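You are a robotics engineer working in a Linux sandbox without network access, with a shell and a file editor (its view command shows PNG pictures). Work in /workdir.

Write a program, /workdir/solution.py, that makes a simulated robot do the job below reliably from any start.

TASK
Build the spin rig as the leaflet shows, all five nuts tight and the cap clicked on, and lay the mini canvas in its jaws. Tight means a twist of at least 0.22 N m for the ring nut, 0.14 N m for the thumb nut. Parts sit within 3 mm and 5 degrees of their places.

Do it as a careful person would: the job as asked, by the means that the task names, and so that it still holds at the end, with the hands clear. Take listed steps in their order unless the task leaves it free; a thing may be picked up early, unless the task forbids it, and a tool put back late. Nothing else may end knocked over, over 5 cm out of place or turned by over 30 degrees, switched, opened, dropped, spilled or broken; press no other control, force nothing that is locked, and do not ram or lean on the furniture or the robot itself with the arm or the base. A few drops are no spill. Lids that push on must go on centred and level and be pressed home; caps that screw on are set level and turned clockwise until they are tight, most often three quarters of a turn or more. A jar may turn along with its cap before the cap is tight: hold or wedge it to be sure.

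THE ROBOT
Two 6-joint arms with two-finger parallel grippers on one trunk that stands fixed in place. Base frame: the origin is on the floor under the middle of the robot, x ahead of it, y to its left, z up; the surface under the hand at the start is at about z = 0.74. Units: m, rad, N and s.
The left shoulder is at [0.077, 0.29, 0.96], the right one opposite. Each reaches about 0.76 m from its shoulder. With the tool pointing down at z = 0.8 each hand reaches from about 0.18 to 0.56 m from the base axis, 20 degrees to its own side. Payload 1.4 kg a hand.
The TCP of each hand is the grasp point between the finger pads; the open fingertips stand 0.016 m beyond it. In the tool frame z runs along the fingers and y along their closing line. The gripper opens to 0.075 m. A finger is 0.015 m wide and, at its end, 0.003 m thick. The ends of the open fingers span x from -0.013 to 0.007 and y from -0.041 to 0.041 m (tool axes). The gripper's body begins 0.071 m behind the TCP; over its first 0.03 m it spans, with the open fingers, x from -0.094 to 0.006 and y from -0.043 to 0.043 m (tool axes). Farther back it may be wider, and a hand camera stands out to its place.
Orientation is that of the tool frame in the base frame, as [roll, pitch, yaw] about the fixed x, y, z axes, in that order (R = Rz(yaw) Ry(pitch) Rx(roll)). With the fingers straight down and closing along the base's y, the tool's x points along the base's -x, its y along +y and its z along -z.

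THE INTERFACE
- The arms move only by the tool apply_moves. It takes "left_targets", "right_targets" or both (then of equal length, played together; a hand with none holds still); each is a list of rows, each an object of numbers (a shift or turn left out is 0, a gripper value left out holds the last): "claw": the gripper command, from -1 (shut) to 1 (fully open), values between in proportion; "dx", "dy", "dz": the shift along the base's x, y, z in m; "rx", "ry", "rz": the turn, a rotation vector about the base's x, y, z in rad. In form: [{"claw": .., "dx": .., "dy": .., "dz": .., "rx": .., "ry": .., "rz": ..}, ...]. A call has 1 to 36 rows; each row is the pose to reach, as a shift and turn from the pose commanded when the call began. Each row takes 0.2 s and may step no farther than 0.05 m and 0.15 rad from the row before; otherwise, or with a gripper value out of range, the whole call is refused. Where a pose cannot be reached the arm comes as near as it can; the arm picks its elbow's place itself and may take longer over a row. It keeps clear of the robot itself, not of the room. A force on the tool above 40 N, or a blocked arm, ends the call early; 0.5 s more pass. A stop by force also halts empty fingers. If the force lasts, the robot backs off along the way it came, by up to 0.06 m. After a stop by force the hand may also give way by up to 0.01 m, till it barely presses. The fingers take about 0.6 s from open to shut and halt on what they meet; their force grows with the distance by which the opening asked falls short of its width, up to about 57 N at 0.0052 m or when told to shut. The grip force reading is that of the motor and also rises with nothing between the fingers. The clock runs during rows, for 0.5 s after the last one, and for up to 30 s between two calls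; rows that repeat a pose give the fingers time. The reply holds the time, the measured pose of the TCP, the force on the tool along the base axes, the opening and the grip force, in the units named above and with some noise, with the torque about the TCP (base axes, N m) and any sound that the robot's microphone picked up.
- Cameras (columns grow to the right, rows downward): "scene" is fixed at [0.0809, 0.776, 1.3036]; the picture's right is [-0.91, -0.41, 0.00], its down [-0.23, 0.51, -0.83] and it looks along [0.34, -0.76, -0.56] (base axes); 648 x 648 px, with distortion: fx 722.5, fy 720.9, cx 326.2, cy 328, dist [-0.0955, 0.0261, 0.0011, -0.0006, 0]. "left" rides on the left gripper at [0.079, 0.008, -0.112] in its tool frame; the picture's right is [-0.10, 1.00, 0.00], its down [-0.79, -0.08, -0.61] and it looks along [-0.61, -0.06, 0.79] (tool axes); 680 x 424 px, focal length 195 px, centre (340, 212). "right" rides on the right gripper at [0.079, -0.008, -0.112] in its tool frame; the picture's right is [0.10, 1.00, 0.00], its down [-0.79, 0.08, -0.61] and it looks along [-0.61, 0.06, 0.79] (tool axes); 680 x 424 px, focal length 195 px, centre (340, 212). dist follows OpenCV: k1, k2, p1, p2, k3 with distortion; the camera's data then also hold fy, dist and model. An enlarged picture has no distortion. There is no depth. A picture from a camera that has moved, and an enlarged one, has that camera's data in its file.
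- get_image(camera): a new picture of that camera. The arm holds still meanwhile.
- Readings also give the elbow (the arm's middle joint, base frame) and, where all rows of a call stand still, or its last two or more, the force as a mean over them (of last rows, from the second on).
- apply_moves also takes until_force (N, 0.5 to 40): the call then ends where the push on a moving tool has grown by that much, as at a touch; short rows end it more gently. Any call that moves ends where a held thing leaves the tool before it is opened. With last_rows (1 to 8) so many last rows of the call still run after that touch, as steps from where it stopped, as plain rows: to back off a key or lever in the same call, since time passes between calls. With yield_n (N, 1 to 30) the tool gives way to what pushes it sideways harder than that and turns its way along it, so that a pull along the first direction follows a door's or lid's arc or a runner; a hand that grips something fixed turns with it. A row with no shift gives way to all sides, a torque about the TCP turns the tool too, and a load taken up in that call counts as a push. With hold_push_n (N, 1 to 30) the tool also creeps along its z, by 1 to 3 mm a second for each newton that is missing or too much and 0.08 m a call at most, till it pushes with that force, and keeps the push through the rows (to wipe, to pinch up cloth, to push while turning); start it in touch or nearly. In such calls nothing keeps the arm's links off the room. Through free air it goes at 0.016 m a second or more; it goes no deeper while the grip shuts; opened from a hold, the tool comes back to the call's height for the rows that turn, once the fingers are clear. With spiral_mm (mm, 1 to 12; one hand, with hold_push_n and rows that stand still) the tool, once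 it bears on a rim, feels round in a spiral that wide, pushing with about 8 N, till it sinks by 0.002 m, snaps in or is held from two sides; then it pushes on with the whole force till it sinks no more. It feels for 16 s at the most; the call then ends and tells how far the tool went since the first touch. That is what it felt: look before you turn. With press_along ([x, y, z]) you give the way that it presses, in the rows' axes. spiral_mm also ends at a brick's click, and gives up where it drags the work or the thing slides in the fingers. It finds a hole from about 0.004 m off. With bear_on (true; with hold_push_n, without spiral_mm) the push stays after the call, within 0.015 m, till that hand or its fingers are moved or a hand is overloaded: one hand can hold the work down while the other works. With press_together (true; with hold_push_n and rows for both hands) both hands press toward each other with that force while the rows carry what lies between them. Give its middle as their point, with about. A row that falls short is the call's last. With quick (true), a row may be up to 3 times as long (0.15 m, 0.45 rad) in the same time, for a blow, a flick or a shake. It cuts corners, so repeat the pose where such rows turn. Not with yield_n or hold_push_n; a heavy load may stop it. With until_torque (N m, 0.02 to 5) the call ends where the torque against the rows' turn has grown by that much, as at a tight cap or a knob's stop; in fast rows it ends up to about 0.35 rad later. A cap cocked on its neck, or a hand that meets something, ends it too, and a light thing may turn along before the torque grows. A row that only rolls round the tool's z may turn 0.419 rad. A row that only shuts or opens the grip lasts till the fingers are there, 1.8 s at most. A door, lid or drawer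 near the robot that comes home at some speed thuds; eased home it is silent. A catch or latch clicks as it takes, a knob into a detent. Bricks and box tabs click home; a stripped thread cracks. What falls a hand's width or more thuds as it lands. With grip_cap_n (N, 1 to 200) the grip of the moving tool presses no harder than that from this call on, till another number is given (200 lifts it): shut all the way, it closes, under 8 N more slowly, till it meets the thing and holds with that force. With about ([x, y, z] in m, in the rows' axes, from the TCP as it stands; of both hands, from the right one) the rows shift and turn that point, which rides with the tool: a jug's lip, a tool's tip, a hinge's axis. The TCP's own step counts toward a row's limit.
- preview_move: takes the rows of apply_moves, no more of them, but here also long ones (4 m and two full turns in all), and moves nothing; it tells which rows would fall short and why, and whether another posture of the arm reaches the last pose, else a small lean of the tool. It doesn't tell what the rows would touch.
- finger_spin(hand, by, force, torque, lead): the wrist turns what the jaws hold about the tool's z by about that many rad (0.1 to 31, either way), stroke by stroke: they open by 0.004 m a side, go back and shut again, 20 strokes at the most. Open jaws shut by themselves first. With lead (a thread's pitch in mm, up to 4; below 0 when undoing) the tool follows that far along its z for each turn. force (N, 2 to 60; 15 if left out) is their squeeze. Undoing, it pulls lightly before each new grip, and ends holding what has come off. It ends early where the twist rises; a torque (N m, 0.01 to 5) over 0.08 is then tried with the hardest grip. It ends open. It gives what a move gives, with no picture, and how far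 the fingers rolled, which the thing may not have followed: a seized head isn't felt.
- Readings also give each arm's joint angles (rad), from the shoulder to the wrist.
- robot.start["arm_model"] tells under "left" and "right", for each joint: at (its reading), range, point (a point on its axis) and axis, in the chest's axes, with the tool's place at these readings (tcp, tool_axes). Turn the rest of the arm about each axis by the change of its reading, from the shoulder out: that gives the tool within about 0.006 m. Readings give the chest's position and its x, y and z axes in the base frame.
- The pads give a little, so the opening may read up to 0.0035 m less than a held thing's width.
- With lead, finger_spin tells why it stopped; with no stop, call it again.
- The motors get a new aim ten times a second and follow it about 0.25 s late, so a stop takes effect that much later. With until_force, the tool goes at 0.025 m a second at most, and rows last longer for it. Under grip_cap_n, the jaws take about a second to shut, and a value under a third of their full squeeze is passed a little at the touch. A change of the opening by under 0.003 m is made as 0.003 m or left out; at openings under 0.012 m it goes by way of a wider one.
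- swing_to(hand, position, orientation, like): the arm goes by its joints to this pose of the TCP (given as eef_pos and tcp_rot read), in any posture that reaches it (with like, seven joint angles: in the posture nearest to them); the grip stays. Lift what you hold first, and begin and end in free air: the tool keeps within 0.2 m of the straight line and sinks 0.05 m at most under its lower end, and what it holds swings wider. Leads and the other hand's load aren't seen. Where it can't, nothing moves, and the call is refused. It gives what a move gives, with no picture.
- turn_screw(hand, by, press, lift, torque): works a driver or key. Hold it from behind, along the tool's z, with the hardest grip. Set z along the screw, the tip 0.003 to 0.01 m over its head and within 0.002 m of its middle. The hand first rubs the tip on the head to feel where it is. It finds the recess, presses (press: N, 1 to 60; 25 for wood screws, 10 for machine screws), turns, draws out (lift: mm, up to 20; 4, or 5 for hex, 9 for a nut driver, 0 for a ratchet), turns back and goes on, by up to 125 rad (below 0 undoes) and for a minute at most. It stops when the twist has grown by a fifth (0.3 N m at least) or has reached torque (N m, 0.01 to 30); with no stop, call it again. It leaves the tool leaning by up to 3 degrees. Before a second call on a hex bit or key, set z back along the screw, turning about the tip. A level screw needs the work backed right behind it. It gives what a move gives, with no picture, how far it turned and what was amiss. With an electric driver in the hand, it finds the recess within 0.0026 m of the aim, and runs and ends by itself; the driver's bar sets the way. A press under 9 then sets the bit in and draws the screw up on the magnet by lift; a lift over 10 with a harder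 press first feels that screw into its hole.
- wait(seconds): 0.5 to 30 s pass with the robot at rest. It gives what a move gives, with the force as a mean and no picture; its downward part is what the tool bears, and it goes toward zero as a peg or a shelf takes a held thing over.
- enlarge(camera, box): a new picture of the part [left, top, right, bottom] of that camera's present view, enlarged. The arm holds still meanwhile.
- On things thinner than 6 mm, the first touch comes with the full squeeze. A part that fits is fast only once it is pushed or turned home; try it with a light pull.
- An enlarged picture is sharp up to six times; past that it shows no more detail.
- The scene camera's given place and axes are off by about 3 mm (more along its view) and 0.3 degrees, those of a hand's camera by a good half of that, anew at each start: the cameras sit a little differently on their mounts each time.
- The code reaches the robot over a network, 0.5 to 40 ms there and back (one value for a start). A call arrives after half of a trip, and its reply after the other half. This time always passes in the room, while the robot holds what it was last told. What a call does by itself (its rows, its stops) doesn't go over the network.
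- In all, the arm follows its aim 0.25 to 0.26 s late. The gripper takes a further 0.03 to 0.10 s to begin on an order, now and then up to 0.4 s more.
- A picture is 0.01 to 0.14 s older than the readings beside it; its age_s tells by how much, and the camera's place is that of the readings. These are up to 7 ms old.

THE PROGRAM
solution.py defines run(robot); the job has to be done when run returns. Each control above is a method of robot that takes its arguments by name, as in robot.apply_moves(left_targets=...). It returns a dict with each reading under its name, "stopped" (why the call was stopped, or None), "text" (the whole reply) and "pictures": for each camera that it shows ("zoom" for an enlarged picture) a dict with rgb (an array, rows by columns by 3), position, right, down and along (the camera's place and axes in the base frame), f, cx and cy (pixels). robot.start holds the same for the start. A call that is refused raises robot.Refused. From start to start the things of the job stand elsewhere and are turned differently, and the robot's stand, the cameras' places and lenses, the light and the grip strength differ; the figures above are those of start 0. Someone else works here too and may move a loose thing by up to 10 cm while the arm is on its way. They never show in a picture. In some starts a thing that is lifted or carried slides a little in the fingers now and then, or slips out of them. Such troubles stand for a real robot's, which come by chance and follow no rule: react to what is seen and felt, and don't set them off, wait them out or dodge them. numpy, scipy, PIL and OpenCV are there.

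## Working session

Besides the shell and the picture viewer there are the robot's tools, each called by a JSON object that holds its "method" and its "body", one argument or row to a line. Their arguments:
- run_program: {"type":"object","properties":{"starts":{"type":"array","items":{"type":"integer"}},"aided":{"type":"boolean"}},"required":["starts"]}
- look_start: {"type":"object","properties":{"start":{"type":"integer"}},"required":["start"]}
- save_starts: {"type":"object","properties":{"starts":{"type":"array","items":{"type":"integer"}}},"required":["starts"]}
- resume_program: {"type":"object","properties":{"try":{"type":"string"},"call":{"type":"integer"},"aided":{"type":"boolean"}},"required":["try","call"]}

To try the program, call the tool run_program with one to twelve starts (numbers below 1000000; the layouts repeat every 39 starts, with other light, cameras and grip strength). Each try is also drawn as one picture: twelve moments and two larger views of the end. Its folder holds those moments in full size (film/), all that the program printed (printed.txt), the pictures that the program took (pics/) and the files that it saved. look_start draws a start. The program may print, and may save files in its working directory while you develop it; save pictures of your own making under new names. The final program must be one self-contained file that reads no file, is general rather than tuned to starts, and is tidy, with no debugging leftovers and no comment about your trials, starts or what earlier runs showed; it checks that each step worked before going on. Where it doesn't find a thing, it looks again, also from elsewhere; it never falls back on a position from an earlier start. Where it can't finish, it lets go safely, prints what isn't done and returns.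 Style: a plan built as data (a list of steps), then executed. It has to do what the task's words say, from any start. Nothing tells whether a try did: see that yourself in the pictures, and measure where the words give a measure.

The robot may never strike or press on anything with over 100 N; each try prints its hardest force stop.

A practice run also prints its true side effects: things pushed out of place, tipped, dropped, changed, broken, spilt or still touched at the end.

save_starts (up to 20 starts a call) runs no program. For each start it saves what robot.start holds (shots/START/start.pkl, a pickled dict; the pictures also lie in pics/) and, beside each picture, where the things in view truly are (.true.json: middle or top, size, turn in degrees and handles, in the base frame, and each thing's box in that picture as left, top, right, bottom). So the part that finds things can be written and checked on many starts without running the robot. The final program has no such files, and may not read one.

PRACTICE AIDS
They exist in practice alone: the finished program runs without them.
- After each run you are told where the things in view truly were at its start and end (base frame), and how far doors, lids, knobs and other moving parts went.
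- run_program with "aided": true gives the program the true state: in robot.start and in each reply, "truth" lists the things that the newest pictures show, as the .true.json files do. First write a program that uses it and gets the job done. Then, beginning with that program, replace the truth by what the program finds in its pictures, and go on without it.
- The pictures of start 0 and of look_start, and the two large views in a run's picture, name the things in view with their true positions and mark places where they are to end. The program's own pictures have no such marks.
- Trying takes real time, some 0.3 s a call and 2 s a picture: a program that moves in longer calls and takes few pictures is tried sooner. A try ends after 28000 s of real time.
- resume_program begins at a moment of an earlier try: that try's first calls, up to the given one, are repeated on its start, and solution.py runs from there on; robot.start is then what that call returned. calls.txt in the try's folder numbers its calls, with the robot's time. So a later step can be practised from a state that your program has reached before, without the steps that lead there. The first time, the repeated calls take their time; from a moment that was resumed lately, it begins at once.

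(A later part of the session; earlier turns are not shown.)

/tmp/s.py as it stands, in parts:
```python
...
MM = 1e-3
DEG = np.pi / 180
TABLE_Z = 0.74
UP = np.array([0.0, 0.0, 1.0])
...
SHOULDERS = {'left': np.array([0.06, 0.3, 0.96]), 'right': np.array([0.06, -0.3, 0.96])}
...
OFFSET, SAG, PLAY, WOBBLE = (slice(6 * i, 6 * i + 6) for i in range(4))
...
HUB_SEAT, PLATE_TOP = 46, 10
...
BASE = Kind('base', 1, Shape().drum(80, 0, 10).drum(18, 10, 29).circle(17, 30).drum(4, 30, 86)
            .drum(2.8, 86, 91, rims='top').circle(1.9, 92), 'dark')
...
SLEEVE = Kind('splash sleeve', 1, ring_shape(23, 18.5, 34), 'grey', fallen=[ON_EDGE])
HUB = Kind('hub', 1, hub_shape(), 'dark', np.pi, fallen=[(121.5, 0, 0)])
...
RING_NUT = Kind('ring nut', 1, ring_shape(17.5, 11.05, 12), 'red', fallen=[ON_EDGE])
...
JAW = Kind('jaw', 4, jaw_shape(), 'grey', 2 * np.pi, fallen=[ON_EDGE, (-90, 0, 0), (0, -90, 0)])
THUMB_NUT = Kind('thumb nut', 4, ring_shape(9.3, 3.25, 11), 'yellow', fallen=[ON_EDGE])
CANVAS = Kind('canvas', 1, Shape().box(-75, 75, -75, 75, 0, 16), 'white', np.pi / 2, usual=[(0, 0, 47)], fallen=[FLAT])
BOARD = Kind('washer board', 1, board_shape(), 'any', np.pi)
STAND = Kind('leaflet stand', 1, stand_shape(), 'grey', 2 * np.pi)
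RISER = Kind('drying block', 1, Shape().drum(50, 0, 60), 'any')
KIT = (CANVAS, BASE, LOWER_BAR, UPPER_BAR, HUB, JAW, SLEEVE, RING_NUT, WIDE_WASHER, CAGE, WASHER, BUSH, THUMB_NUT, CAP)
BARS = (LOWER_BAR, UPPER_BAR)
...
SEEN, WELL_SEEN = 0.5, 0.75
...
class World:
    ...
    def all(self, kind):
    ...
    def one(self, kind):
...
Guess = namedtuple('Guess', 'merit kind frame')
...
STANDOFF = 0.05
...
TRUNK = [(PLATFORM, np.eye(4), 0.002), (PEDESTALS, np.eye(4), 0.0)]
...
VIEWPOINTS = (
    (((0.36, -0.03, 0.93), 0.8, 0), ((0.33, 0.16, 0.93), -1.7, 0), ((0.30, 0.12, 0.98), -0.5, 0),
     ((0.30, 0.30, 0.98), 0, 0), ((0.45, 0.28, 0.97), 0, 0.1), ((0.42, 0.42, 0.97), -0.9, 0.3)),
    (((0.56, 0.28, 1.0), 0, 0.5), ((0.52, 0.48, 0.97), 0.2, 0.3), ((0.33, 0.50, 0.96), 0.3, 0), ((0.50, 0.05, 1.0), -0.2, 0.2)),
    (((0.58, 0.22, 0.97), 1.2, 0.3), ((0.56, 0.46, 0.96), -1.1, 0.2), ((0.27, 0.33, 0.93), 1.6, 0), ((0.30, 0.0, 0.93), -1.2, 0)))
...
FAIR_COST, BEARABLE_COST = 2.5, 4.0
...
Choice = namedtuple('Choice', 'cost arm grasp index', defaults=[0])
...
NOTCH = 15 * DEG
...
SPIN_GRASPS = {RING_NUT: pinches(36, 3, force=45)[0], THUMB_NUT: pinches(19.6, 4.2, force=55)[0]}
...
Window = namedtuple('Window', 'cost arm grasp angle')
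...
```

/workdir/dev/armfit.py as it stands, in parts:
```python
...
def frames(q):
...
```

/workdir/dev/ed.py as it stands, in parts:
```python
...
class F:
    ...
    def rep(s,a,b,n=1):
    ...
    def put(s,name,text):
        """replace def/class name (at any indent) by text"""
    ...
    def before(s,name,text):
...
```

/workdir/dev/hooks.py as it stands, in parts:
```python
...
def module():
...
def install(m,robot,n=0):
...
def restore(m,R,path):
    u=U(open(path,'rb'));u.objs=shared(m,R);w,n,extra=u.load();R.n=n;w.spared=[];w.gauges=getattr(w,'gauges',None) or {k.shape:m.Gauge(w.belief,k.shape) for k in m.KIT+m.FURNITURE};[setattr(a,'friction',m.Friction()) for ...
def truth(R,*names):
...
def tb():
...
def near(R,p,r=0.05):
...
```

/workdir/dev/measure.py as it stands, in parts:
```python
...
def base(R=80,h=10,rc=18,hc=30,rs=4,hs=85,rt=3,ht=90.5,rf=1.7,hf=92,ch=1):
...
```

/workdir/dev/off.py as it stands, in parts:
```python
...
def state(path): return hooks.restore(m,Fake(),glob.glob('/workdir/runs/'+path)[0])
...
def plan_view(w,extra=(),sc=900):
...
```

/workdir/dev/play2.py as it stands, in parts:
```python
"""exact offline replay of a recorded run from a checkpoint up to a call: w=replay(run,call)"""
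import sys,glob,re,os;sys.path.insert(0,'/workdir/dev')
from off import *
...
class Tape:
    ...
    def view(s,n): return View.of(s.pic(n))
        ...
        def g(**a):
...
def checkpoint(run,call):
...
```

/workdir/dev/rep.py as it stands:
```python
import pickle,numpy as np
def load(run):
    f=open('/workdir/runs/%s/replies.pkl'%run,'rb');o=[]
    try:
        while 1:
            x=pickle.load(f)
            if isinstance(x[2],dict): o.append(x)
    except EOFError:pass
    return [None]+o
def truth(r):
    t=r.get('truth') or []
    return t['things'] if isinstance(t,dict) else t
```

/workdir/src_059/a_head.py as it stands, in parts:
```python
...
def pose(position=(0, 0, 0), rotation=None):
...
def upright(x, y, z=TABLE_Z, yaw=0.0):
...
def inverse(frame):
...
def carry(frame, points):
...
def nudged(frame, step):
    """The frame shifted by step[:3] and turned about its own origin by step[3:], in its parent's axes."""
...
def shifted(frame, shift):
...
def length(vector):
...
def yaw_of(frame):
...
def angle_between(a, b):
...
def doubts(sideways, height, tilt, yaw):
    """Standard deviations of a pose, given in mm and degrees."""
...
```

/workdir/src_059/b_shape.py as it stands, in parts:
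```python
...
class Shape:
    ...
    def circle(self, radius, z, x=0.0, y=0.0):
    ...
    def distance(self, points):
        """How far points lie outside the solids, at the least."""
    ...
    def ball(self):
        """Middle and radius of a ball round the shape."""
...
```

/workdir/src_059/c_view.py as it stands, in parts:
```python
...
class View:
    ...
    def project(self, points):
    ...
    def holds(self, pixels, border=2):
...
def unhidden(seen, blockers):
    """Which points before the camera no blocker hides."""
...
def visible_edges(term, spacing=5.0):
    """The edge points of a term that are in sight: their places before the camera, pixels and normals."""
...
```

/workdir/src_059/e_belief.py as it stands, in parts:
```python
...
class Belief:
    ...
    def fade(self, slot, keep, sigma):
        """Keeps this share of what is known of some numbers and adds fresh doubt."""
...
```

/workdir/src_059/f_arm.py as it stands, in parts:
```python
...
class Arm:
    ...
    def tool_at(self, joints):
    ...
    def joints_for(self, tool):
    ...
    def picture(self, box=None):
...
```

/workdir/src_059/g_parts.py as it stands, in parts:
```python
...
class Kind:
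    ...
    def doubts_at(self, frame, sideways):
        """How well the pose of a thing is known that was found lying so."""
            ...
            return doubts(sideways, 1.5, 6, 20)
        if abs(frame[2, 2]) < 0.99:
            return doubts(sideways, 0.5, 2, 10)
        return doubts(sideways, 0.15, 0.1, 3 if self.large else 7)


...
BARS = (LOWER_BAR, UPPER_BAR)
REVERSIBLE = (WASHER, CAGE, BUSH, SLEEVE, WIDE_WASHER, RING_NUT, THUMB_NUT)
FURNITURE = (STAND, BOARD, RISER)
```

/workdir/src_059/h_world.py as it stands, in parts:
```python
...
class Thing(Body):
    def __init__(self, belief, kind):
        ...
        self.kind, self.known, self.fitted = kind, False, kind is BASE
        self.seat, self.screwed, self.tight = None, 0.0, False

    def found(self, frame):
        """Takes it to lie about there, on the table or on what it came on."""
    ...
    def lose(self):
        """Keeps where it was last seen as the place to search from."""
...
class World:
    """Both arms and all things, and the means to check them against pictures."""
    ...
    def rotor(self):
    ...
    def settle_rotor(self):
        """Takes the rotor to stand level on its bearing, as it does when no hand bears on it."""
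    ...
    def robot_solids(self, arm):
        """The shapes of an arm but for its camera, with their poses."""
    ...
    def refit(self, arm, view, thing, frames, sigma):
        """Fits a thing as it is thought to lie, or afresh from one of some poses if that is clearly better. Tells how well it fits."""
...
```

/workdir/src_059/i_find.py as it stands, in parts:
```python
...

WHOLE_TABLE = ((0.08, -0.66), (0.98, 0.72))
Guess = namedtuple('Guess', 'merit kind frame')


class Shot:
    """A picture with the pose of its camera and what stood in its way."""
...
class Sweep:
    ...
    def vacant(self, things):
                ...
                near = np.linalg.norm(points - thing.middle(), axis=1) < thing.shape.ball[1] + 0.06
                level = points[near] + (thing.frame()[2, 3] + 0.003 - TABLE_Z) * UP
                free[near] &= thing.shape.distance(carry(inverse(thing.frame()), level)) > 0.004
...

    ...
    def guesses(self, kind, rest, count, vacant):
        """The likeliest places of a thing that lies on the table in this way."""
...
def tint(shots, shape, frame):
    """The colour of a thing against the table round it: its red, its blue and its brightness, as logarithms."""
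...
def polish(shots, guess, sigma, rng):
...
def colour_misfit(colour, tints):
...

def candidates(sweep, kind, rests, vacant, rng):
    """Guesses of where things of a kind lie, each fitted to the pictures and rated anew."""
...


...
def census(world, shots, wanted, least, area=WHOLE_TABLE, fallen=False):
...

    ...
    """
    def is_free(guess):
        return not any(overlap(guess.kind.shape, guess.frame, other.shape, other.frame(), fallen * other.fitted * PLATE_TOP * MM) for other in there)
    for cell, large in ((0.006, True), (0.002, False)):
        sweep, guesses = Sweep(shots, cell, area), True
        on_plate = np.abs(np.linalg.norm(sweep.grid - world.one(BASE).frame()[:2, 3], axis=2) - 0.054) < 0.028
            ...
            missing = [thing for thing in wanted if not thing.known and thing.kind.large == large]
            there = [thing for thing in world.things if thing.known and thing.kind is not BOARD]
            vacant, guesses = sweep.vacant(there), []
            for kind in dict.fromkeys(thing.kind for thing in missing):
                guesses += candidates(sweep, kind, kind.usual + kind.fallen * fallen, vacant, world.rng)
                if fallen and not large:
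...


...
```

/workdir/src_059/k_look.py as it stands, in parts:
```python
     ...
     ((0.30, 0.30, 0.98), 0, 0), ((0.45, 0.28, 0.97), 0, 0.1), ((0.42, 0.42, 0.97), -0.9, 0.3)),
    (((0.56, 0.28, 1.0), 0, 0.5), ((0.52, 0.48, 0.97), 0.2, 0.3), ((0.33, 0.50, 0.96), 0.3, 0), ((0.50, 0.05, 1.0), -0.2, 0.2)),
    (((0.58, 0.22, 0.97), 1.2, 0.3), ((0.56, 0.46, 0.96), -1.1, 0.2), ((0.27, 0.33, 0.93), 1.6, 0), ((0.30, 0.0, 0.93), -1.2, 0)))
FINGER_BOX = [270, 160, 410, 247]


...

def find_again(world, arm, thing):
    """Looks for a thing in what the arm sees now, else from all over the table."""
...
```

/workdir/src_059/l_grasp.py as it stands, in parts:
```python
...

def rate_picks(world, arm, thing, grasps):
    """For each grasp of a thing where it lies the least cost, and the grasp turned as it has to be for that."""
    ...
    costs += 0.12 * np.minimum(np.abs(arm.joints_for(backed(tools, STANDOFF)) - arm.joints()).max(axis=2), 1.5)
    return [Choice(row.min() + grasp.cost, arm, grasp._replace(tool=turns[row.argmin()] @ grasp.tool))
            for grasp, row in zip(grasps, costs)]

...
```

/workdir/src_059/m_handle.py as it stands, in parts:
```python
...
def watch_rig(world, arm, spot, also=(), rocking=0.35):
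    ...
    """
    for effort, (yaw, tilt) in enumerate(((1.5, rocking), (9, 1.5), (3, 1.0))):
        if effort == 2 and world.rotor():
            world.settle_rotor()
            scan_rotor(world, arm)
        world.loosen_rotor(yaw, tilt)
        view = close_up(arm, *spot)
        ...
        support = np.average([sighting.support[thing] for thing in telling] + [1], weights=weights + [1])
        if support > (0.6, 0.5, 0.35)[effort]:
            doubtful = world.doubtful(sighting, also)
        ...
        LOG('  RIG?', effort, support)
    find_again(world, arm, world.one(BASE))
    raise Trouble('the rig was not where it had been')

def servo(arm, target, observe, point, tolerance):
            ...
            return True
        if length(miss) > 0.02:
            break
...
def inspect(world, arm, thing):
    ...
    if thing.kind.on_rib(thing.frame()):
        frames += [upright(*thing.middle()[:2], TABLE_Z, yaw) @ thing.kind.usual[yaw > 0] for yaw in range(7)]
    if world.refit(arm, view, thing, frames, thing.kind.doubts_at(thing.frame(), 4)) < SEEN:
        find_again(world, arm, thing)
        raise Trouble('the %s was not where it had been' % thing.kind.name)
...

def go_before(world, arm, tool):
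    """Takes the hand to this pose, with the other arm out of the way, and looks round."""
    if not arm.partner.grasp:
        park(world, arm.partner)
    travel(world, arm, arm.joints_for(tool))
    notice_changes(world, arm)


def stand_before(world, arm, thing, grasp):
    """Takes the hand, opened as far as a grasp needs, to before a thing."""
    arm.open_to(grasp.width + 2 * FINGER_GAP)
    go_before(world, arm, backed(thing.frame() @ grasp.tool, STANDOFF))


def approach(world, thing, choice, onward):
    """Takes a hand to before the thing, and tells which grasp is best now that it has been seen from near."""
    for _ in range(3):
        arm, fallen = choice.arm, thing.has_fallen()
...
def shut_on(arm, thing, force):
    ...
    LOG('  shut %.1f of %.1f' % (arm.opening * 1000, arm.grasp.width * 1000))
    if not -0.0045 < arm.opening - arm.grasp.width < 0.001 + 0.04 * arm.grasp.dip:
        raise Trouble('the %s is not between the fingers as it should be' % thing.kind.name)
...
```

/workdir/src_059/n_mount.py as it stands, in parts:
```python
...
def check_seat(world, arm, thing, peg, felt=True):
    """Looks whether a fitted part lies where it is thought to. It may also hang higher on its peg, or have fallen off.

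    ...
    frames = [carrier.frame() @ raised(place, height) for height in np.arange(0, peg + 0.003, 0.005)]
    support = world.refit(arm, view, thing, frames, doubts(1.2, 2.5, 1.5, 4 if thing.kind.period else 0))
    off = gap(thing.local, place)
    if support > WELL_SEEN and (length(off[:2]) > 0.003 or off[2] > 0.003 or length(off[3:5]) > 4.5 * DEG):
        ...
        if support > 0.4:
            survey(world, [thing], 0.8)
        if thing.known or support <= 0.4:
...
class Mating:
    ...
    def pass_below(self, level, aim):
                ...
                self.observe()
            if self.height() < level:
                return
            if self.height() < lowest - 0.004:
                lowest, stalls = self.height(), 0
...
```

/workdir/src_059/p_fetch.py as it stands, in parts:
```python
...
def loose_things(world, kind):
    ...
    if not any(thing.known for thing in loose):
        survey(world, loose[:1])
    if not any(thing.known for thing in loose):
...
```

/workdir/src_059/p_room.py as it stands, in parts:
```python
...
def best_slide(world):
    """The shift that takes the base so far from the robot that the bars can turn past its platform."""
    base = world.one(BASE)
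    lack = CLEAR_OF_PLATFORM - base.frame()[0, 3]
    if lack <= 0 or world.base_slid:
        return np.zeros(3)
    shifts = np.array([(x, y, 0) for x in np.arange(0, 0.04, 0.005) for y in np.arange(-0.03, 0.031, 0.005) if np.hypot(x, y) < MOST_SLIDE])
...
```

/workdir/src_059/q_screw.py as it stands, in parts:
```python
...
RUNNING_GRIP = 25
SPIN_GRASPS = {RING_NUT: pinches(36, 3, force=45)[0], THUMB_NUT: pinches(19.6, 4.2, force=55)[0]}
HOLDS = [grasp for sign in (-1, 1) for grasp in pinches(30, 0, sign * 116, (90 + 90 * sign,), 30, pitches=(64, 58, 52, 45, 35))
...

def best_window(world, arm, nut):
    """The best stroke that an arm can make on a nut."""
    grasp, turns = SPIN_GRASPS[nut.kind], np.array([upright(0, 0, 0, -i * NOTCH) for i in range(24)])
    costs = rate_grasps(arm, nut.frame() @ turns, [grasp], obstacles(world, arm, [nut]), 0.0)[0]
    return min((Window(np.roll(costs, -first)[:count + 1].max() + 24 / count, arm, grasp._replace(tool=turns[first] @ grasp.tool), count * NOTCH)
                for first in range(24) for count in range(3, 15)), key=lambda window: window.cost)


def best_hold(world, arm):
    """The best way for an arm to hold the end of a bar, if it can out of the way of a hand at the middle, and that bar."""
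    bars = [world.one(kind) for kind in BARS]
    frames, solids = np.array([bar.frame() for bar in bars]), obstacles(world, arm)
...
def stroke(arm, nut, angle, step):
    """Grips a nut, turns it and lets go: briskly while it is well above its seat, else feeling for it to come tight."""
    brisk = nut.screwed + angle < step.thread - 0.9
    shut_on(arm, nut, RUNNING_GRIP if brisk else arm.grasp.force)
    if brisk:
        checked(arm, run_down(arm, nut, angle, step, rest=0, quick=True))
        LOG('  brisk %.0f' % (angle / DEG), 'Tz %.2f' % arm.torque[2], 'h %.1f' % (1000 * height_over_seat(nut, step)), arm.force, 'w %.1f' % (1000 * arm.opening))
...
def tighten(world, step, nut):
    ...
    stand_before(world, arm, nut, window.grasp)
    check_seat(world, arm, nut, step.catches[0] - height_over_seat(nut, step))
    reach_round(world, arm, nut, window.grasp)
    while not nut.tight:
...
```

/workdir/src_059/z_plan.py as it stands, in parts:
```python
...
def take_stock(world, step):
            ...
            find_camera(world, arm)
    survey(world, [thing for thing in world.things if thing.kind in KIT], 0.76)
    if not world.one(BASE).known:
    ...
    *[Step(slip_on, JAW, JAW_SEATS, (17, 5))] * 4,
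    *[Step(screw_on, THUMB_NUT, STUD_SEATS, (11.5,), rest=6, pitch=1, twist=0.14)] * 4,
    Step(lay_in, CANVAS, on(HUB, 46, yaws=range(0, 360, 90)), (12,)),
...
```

```bash
cd /workdir; cat > /tmp/e.py <<'E'
import sys; sys.path.insert(0,'/workdir/dev')
from ed import F
f=F('k_look')
f.rep(""" ((0.50, 0.05, 1.0), -0.2, 0.2)),
    (((0.58, 0.22, 0.97), 1.2, 0.3), ((0.56, 0.46, 0.96), -1.1, 0.2), ((0.27, 0.33, 0.93), 1.6, 0), ((0.30, 0.0, 0.93), -1.2, 0)))
FINGER_BOX = [270, 160, 410, 247]
""",""" ((0.50, 0.05, 1.0), -0.2, 0.2)))
PATCH = 0.17
PATCHES = [(x, y) for x in (0.65, 0.45, 0.27) for y in (0.42, 0.14, -0.14, -0.42)]
FINGER_BOX = [270, 160, 410, 247]
Outlook = namedtuple('Outlook', 'arm joints clarity')
Outlook.__doc__ = 'A posture of an arm, and how clearly its camera shows each of some spots from there.'
""")
f.put('survey','''
def all_known(things):
    return all(thing.known for thing in things)


def survey(world, needed):
    """Looks over the whole table, from more and more places, till the needed things are found. Returns the shots."""
    shots, wanted = [], [thing for thing in world.things if thing.kind not in (BOARD, RISER)]
    for stage, viewpoints in enumerate(VIEWPOINTS):
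        if all_known(needed):
            break
        shots += tour(world, viewpoints)
        if not world.one(STAND).known:
            census(world, shots, [thing for thing in wanted if thing.kind.large or thing.kind in (HUB, JAW, SLEEVE)], 0.85)
            shots = review(world, review(world, shots))
        census(world, shots, wanted, SURE, fallen=stage > 0 or len(needed) == 1)
        find_supports(world, shots)
    return shots


def bare_spots(world, place):
    """Spots just above the table, round a place, where a small thing could lie."""
    steps = np.arange(-PATCH, PATCH, 0.015)
    spots = np.array([(place[0] + x, place[1] + y, TABLE_Z + 0.006) for x in steps for y in steps if np.hypot(x, y) < PATCH])
    for thing in world.things:
        if thing.known and thing.kind is not BOARD:
            spots = spots[thing.shape.distance(carry(inverse(thing.frame()), spots + 0.017 * UP)) > 0.012]
    return spots[(spots[:, 0] > 0.17) & (np.linalg.norm(np.abs(spots[:, :2]) - SHOULDERS['left'][:2], axis=1) < 0.73)]


def outlooks(world, arm, spots):
    """Postures in free air, drawn at random, in which the arm's camera faces these spots from near."""
    middle = spots.mean(axis=0)
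    joints = world.rng.uniform((-0.8, -0.4, 0, -1.35, -1.0, -1.85), (0.8, 1.7, 1, 1.35, 1.0, 1.85), (20000, 6))
    joints[:, 0] += np.arctan2(*(middle - SHOULDERS[arm.side])[1::-1])
    joints[:, 2] = 0.6 + 2 * joints[:, 2] ** 2
    cameras = arm.tool_at(joints) @ arm.camera.local
    rays = middle - cameras[:, :3, 3]
    far = np.linalg.norm(rays, axis=1)
    facing = np.flatnonzero((far < 0.34) & (rays[:, 2] < -0.11) & (np.sum(rays * cameras[:, :3, 2], axis=1) > 0.7 * far))[:250]
    hand = [(shape, inverse(arm.camera.frame()) @ frame, 0.003) for shape, frame in world.robot_solids(arm)[3:]]
    solids = [(thing.shape, thing.frame()) for thing in world.things if thing.known and thing.shape.ball[1] > 0.03
              and length(thing.middle() - middle) < PATCH + thing.shape.ball[1] and thing.kind not in (BASE, BOARD)]
    for index in facing[room_on_way(world, arm, joints[facing]) > 0.02] if len(facing) else ():
        back = inverse(cameras[index])
        seen = carry(back, spots)
        steepness = (cameras[index, 2, 3] - TABLE_Z) / np.linalg.norm(seen, axis=1)
        shown = (seen[:, 2] > 0.08) & arm.lens.holds(arm.lens.project(seen), 15) & (steepness > 0.4)
        shown[shown] = unhidden(seen[shown], hand + [(shape, back @ frame, 0.004) for shape, frame in solids + [TRUNK[0][:2]]])
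        yield Outlook(arm, joints[index], shown * np.sqrt(steepness))


def search_round(world, needed, place, looks):
    """Takes close-ups of the table round a place, each from where it shows most that was hidden, till the needed things are found."""
    shots, spots, reach = [], bare_spots(world, place), PATCH + 0.13
    if all_known(needed) or not len(spots):
        return shots
    options, unseen = [outlook for arm in world.arms for outlook in outlooks(world, arm, spots)], np.ones(len(spots))
    while options and len(shots) < 2 * looks and not all_known(needed):
        arm, joints, clarity = max(options, key=lambda outlook: outlook.clarity @ unseen)
        LOG('peer', np.multiply(place, 1000), arm.side, len(options), np.sum(unseen == 1), np.sum(clarity[unseen == 1] > 0))
        go_before(world, arm, arm.tool_at(joints))
        news = spots[clarity * unseen > 0.3 * np.max(clarity * unseen) - 1e-9]
        shots += [Shot(world, arm, arm.picture(box)) for box in (None, box_round(arm, np.vstack([news - 0.02, news + 0.02])))]
        census(world, shots, needed, SURE, (np.subtract(place, reach), np.add(place, reach)), fallen=True)
        unseen[clarity > 0] *= 0.02
    return shots


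def seek(world, needed, least):
    """Looks for things where they were last, all over the table, round the canvas and patch by patch; in the end this merit will do."""
    def search_near(things):
        return [shot for thing in things if thing.frame()[2, 3] for shot in search_round(world, needed, thing.middle()[:2], 5)]
    shots = search_near([thing for thing in needed if not thing.known]) + survey(world, needed) + search_near(world.all(CANVAS))
    for place in PATCHES:
        shots += search_round(world, needed, place, 1)
    census(world, shots, needed, least, fallen=True)
    find_supports(world, shots)
''')
f.put('find_again','''
def go_before(world, arm, tool):
    """Takes the hand to this pose, with the other arm out of the way, and looks round."""
    if not arm.partner.grasp:
        park(world, arm.partner)
    travel(world, arm, arm.joints_for(tool))
    notice_changes(world, arm)


def find_again(world, arm, thing):
    """Looks for a thing in what the arm sees now, else from elsewhere. Tells whether it was found."""
    if not find_near(world, arm, arm.picture(), thing):
        for hand in (arm, arm.partner):
            back_off(world, hand)
        seek(world, [thing], PASSABLE)
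    return thing.known
''')
f=F('m_handle')
f.put('go_before','')
f.rep("""    for effort, (yaw, tilt) in enumerate(((1.5, rocking), (9, 1.5), (3, 1.0))):
        if effort == 2 and world.rotor():
            world.settle_rotor()
            scan_rotor(world, arm)
""","""    for effort, (yaw, tilt, enough) in enumerate(((1.5, rocking, 0.6), (9, 1.5, 0.6), (3, 1.0, 0.55), (1.5, 1.0, 0.45))):
        if effort:
            world.belief.fade(arm.slot[WOBBLE], 1, 0.008)
        if effort == 2 and world.rotor():
            world.settle_rotor()
            scan_rotor(world, arm)
""")
f.rep("support > (0.6, 0.5, 0.35)[effort]","support > enough")
f.rep("""    find_again(world, arm, world.one(BASE))
""","""    base = world.one(BASE)
    if not find_again(world, arm, base):
        base.found(base.frame())
""")
f.rep("if length(miss) > 0.02:","if length(miss) > 0.02 or tilt > 15 * DEG:")
f.rep("""        frames += [upright(*thing.middle()[:2], TABLE_Z, yaw) @ thing.kind.usual[yaw > 0] for yaw in range(7)]
""","""        frames += [upright(*thing.middle()[:2], TABLE_Z, yaw) @ thing.kind.usual[yaw > 0] @ upright(0, 0, 0, yaw_of(frames[0]) - yaw)
                   for yaw in range(7)]
""")
f.rep("""    if not -0.0045 <""","""    if arm.opening < 0.004 and not thing.fitted:
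        thing.lose()
    if not -0.0045 <""")
f=F('i_find')
f.rep("WHOLE_TABLE = ((0.08, -0.66), (0.98, 0.72))\n","WHOLE_TABLE = ((0.08, -0.66), (0.98, 0.72))\nSURE, LIKELY, PASSABLE = 0.8, 0.76, 0.68\n")
f.rep("level = points[near] + (thing.frame()[2, 3] + 0.003 - TABLE_Z) * UP","level = points[near] + min(thing.frame()[2, 3] + 0.003 - TABLE_Z, 0.03) * UP")
f.put('candidates','''
def candidates(sweep, kind, rests, vacant, rng, askew=False):
    """Guesses of where things of a kind lie, perhaps askew on something, each fitted to the pictures and rated anew."""
    for rest in rests:
        for guess in sweep.guesses(kind, rest, kind.count + 6, vacant):
            starts, sigma = [guess.frame], kind.doubts_at(guess.frame, 5)
            if kind is STAND:
                starts, sigma = [guess.frame @ pose((0, y, 0)) for y in (-0.1, 0, 0.1)], np.array([0.012, 0.04, 0, 0, 0, 0.05])
            elif kind in BARS:
                starts = [guess.frame @ pose((x, 0, 0)) for x in (-0.025, -0.012, 0, 0.012, 0.025)]
            for start in starts:
                frame, support, shots = polish(sweep.shots, guess._replace(frame=start), sigma, rng)
                if askew and 0.25 < support < WELL_SEEN:
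                    tilted = polish(sweep.shots, guess._replace(frame=shifted(frame, 0.003 * UP)), doubts(5, 4, 8, 4), rng)
                    frame, support, shots = tilted if tilted[1] > max(support + 0.15, 0.7) else (frame, support, shots)
                oddness = colour_misfit(kind.colour, tint(shots, kind.shape, frame)) + 0.05 * (frame[2, 2] < 0.5)
                yield Guess(support + 0.4 * guess.merit - oddness, kind, frame)
''')
f.rep("if thing.known and thing.kind is not BOARD]\n            vacant","if thing.known and thing.kind is not BOARD and not any(map(thing.rides_on, missing))]\n            vacant")
f.rep("kind.usual + kind.fallen * fallen, vacant, world.rng)","kind.usual + kind.fallen * fallen, vacant, world.rng, fallen and kind in BARS + (JAW, HUB))")
f=F('g_parts')
f.rep("""        if abs(frame[2, 2]) < 0.99:
            return doubts(sideways, 0.5, 2, 10)
""","""        if abs(frame[2, 2]) < 0.9998:
            return doubts(sideways, 2 if frame[2, 2] > 0.5 else 0.5, 2, 10)
""")
f=F('l_grasp')
f.before('rate_picks','''
def hidden_from(world, thing, eyes):
    """From which of these places a bar or the canvas hides the middle of a thing."""
    back = pose(-thing.middle())
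    blockers = [(other.shape, back @ other.frame(), 0.002) for other in world.things
                if other.known and other is not thing and other.kind in BARS + (CANVAS,)]
    return ~unhidden(carry(back, eyes.reshape(-1, 3)), blockers).reshape(eyes.shape[:-1])
''')
f.rep("""    return [Choice(row.min()""","""    costs += BEARABLE_COST * hidden_from(world, thing, (backed(tools, STANDOFF / 2) @ arm.camera.local)[..., :3, 3])
    return [Choice(row.min()""")
f=F('n_mount')
f.rep("""    support = world.refit(arm, view, thing, frames, doubts(1.2, 2.5, 1.5, 4 if thing.kind.period else 0))
""","""    if thing.kind is THUMB_NUT:
        frames += [nudged(frames[0], (0, 0, 0.004, 0.5 * np.cos(way), 0.5 * np.sin(way), 0)) for way in np.arange(8) * np.pi / 4]
    support = world.refit(arm, view, thing, frames, doubts(1.2, 2.5, 6 if thing.kind in (JAW, THUMB_NUT) else 1.5, 4 * bool(thing.kind.period)))
""")
f.rep("It may also hang higher on its peg,","It may also hang higher or askew on its peg,")
f.rep("survey(world, [thing], 0.8)","search_round(world, [thing], thing.middle()[:2], 3)")
f.rep("""            if self.height() < level:
                return
""","""            if self.height() < level + self.rocks * min(0.0003 * stalls, 0.0013):
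                return
""")
f=F('q_screw')
f.rep("""SPIN_GRASPS = {RING_NUT: pinches(36, 3, force=45)[0], THUMB_NUT: pinches(19.6, 4.2, force=55)[0]}""",
"""SPIN_GRASPS = {RING_NUT: pinches(36, 3, force=45, pitches=(0, 12, 24), pitch_cost=4),
               THUMB_NUT: pinches(19.6, 4.2, force=55, pitches=(0, 12), pitch_cost=8)}""")
f.put('best_window','''
def best_window(world, arm, nut):
    """The best stroke that an arm can make on a nut."""
    grasps, turns = SPIN_GRASPS[nut.kind], np.array([upright(0, 0, 0, -i * NOTCH) for i in range(24)])
    costs = rate_grasps(arm, nut.frame() @ turns, grasps, obstacles(world, arm, [nut]), 0.0) + [[grasp.cost] for grasp in grasps]
    counts = np.arange(15)
    worst = np.maximum.accumulate(costs[:, (np.arange(24)[:, None] + counts) % 24], axis=2)
    totals = np.where(counts > 2, worst + 24 / np.maximum(counts, 1), np.inf)
    index, first, count = np.unravel_index(totals.argmin(), totals.shape)
    return Window(totals.min(), arm, grasps[index]._replace(tool=turns[first] @ grasps[index].tool), count * NOTCH)
''')
f.rep("brisk = nut.screwed + angle < step.thread - 0.9\n","brisk = nut.screwed + angle < step.thread - 0.9 and not nut.balked\n")
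f.rep("checked(arm, run_down(arm, nut, angle, step, rest=0, quick=True))","nut.balked = not run_down(arm, nut, angle, step, rest=0, quick=True)")
f.rep("""    check_seat(world, arm, nut, step.catches[0] - height_over_seat(nut, step))
""","""    if nut.screwed < 2 * np.pi:
        check_seat(world, arm, nut, step.catches[0] - height_over_seat(nut, step))
    else:
        inspect(world, arm, nut)
""")
F('h_world').rep("self.seat, self.screwed, self.tight = None, 0.0, False","self.seat, self.screwed, self.tight, self.balked = None, 0.0, False, False")
F('p_fetch').rep("survey(world, loose[:1])","seek(world, loose[:1], PASSABLE)")
f=F('z_plan')
f.rep("survey(world, [thing for thing in world.things if thing.kind in KIT], 0.76)","seek(world, [thing for thing in world.things if thing.kind in KIT], LIKELY)")
f.rep("STUD_SEATS, (11.5,)","STUD_SEATS, (11.5, 9.5)")
F('dev/hooks.py').rep("w.arms[0].partner,w.arms[1].partner=w.arms[::-1];","w.arms[0].partner,w.arms[1].partner=w.arms[::-1];[t.__dict__.setdefault('balked',False) for t in w.things];")
E
python /tmp/e.py; grep -n "TROUBLE" runs/059_start13/log.txt | head -3 | cut -c1-150; ls runs/059_start13/state_* | tr '\n' ' ' | sed 's/runs.059_start13.//g'; cat > /tmp/a.py <<'E'
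import sys,time; sys.path.insert(0,'/workdir/dev')
from play2 import *
# cocked nut
w,i,T=checkpoint('059_start39',704);arm=w.arms[0];nut=[t for t in w.all(THUMB_NUT) if t.fitted][0]
arm.picture=lambda box=None:T.view(704)
try: check_seat(w,arm,nut,.0055)
except Trouble as e: print(e,angle_between(nut.frame()[:3,2],UP)/DEG)
w,_=state('059_start14/state_407.pkl')
for a in w.arms:
    a.caution=1;b=best_window(w,a,w.one(RING_NUT));print(b.cost,b.angle/DEG,b.grasp.cost)
w,_=state('059_start17/state_%d.pkl'%sorted(int(re.search(r'_(\d+)\.pkl',f)[1]) for f in glob.glob('/workdir/runs/059_start17/state_*'))[1])
sp=bare_spots(w,w.one(CANVAS).middle()[:2]);t=time.process_time()
o=[x for a in w.arms for x in outlooks(w,a,sp)];print(len(sp),len(o),time.process_time()-t);un=np.ones(len(sp));k=np.linalg.norm(sp[:,:2]-(.65,.275),axis=1).argmin()
for _ in range(5):
    b=max(o,key=lambda x:x.clarity@un);print((un==1).sum(),(b.clarity[un==1]>0).sum(),b.clarity[k],np.round(b.joints,2),(b.arm.tool_at(b.joints)@b.arm.camera.local)[:3,3]*1000);un[b.clarity>0]*=.02
im=plan_view(w,sc=600)
for p,u in zip(sp,un): cv2.circle(im,(int((.7-p[1])*600),int((.9-p[0])*600)),2,(0,0,255) if u==1 else (0,160,0),-1)
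cv2.imwrite('out/a.png',im[:330,:500])
E
python /tmp/a.py
```

```text
403:[290 422s c105] TROUBLE EXC Dropped('the lower bar is not on the rig') @ slip_on:18 leave:165 check_seat:30
432:[353 594s c134] TROUBLE EXC Trouble('no lower bar was found') @ slip_on:14 fetch:172 best_errand:147 loose_things:136
461:[415 778s c161] TROUBLE EXC Trouble('no lower bar was found') @ slip_on:14 fetch:172 best_errand:147 loose_things:136
state_0.pkl state_108.pkl state_147.pkl state_190.pkl state_231.pkl state_271.pkl state_290.pkl state_30.pkl state_353.pkl state_415.pkl state_477.pkl state_539.pkl state_601.pkl state_663.pkl state_69.pkl state_725.pkl   REFIT thumb nut [0.26, 0.8, 0.93] [ -1.   -1.1  -2.2   9.5 -20.9   0. ]
the thumb nut does not lie on its seat 23.119311334502633
4.180736971724725 149.99999999999997 1.117010721276371
5.61619368394362 119.99999999999999 1.9547687622336491
334 153 0.283162919
334 193 0.0 [ 0.2  0.9  0.8  0.9 -0.1  1.1] [ 516.6  532.9 1020.7]
141 68 0.7878725535809233 [-0.1  0.6  1.6  0.5 -0.1 -0.5] [411.9 218.2 929.9]
73 20 0.0 [-0.2  1.1  0.6  1.2 -0.5  1.6] [ 609.8  307.6 1069.4]
53 12 0.0 [0.5 1.  0.9 1.1 0.7 1.7] [529.5 589.4 891.8]
41 13 0.6988483884606159 [ 0.9  1.2  0.6  0.4  0.1 -0.5] [458.1  98.7 884.4]
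```

View /workdir/out/a.png

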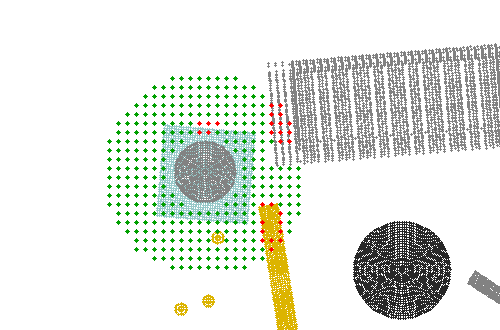

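```bash
cd /workdir; cat > /tmp/a.py <<'E'
import sys,time; sys.path.insert(0,'/workdir/dev')
from play2 import *
w,i,T=checkpoint('059_start13',290);T.stop=353;bar=w.one(LOWER_BAR);print(bar.middle()*1000)
t=time.process_time()
m.free_hands(w,True);sh=m.survey(w,[bar]);print(T.n,bar.known,bar.middle()*1000,angle_between(bar.frame()[:3,2],UP)/DEG,time.process_time()-t)
print([ (x['centre'],x['tilt']) for c in range(291,320) for x in rep.truth(T.o[c][2]) if 'lower' in x['name']][:1])
E
python /tmp/a.py
cat > solution.py <<'E'
import sys; sys.path.insert(0,'/workdir/dev')
import hooks,numpy as np
m=hooks.module()
def run(robot):
    R=hooks.install(m,robot);w=m.World(R)
    try:
        m.accomplish(w,m.PLAN[0]);m.LOG('STEP',1,'x');m.CHECKPOINT(w)
        m.LOG('MISSING',[t.kind.name for t in w.things if not t.known])
        if not m.all_known(w.things):
            R.enlarge(camera='scene',box=[0,0,648,648])
            p=R.start['pictures']['scene'];d=w.one(m.CANVAS).middle()-p['position'];z=d@p['along'];u,v=np.clip((p['cx']+p['f']*d@p['right']/z,p['cy']+p['f']*d@p['down']/z),130,518)
            R.enlarge(camera='scene',box=[int(u-130),int(v-130),int(u+130),int(v+130)]);m.LOG(hooks.truth(R,'thumb','cap'))
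    except Exception: m.LOG('CRASH',hooks.tb());m.CHECKPOINT(w)
    m.LOG('END')
E
sed -i "s/p\['f'\]\*d@p\['right'\]/p['f']*(d@p['right'])/; s/p\['f'\]\*d@p\['down'\]/p['f']*(d@p['down'])/" solution.py; rm -f /tmp/abort
```

```text
[380.4  86.5 807.1]
335 False [380.4  86.5 807.1] 0.401758161076078 17.754197478
[([0.487, 0.143, 0.757], 13)]
```

```bash
cd /workdir; cat > /tmp/a.py <<'E'
import sys,time; sys.path.insert(0,'/workdir/dev')
from play2 import *
w,i,T=checkpoint('059_start13',290);T.stop=353;bar=w.one(LOWER_BAR)
po=m.polish;keep=[]
def po2(shots,g,s,rng):
    r=po(shots,g,s,rng)
    if length(g.frame[:2,3]-(.487,.143))<.04: print(g.frame[:3,3]*1000,'%.0f %.2f'%(yaw_of(g.frame)/DEG,g.merit),s[3]>.1,r[0][:3,3]*1000,'%.0f %.2f'%(angle_between(r[0][:3,2],UP)/DEG,r[1]),'%.2f'%colour_misfit('blue',tint(r[2],bar.shape,r[0])));keep.append(r)
    return r
m.polish=po2
m.free_hands(w,True);m.VIEWPOINTS=m.VIEWPOINTS[:1];sh=m.survey(w,[bar])
fr,_,ss=max(keep,key=lambda r:r[1]);ims=[]
for s in ss:
    c=s.view.project(carry(inverse(s.camera),fr[:3,3]));A=np.array([[2.5,0,170-2.5*c[0]],[0,2.5,150-2.5*c[1]]]);im=cv2.warpAffine(s.view.rgb[:,:,::-1].copy(),A,(340,300))
    for p in visible_edges(Term(s.view,bar.shape,inverse(s.camera)@fr,s.blockers))[1]: cv2.circle(im,tuple((A@np.r_[p,1]).astype(int)),1,(0,0,255),-1)
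    ims.append(im)
cv2.imwrite('out/a.png',np.hstack(ims))
E
python /tmp/a.py
```

```text
[519.7 128.5 740. ] 142 0.30 False [512.7 133.7 740. ] 0 0.61 0.00
[512.7 133.7 743. ] 142 0.30 True [512.4 134.3 742.2] 4 0.58 0.00
[509.4 136.6 740. ] 142 0.30 False [497.5 145.5 740. ] 0 0.85 0.00
[500. 144. 740.] 142 0.30 False [497.3 145.6 740. ] 0 0.86 0.00
[490.6 151.4 740. ] 142 0.30 False [497.1 145.8 740. ] 0 0.86 0.00
[480.3 159.5 740. ] 142 0.30 False [496.9 146.  740. ] 0 0.86 0.00
```

View /workdir/out/a.png

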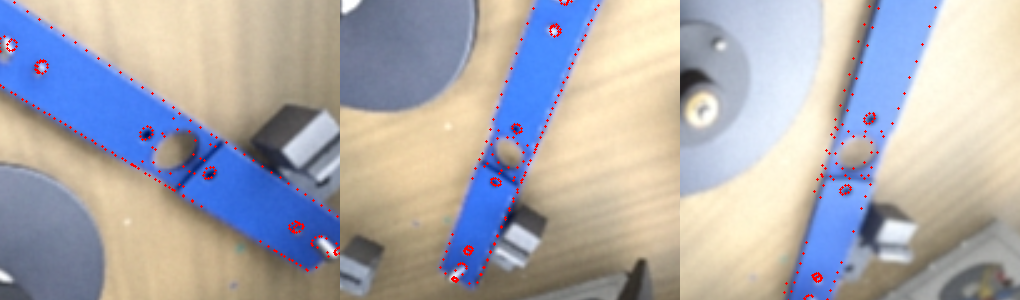

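```bash
cd /workdir; cat > /tmp/e.py <<'E'
import sys; sys.path.insert(0,'/workdir/dev')
from ed import F
f=F('i_find')
f.rep("""        return not any(overlap(guess.kind.shape, guess.frame, other.shape, other.frame(), fallen * other.fitted * PLATE_TOP * MM) for other in there)
""","""        return not any(overlap(guess.kind.shape, guess.frame, other.shape, other.frame(), fallen * other.fitted * PLATE_TOP * MM)
                       for other in there if other.kind.large or not guess.kind.large)
""")
f.rep("fallen and kind in BARS + (JAW, HUB)","fallen and kind in APT_TO_LEAN").rep("doubts(5, 4, 8, 4), rng)","ASKEW, rng)")
f.rep("SURE, LIKELY, PASSABLE = 0.8, 0.76, 0.68\n","SURE, LIKELY, PASSABLE = 0.8, 0.76, 0.68\nASKEW = doubts(5, 4, 8, 4)\n")
F('g_parts').rep("REVERSIBLE =","APT_TO_LEAN = BARS + (JAW, HUB)\nREVERSIBLE =")
F('m_handle').rep("""    if world.refit(arm, view, thing, frames, thing.kind.doubts_at(thing.frame(), 4)) < SEEN:
""","""    support = world.refit(arm, view, thing, frames, thing.kind.doubts_at(thing.frame(), 4))
    if support < 0.65 and thing.kind in APT_TO_LEAN:
        support = world.refit(arm, view, thing, [raised(thing.frame(), 0.003)] * 3, ASKEW)
    if support < SEEN:
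""")
E
python /tmp/e.py; cat solution.py | grep -c "d@p"; python dev/build.py /tmp/built.py
```

```text
1
unused {'angle_between', 'finger_shape', 'righting_grasps'} [] 2884 lines
```

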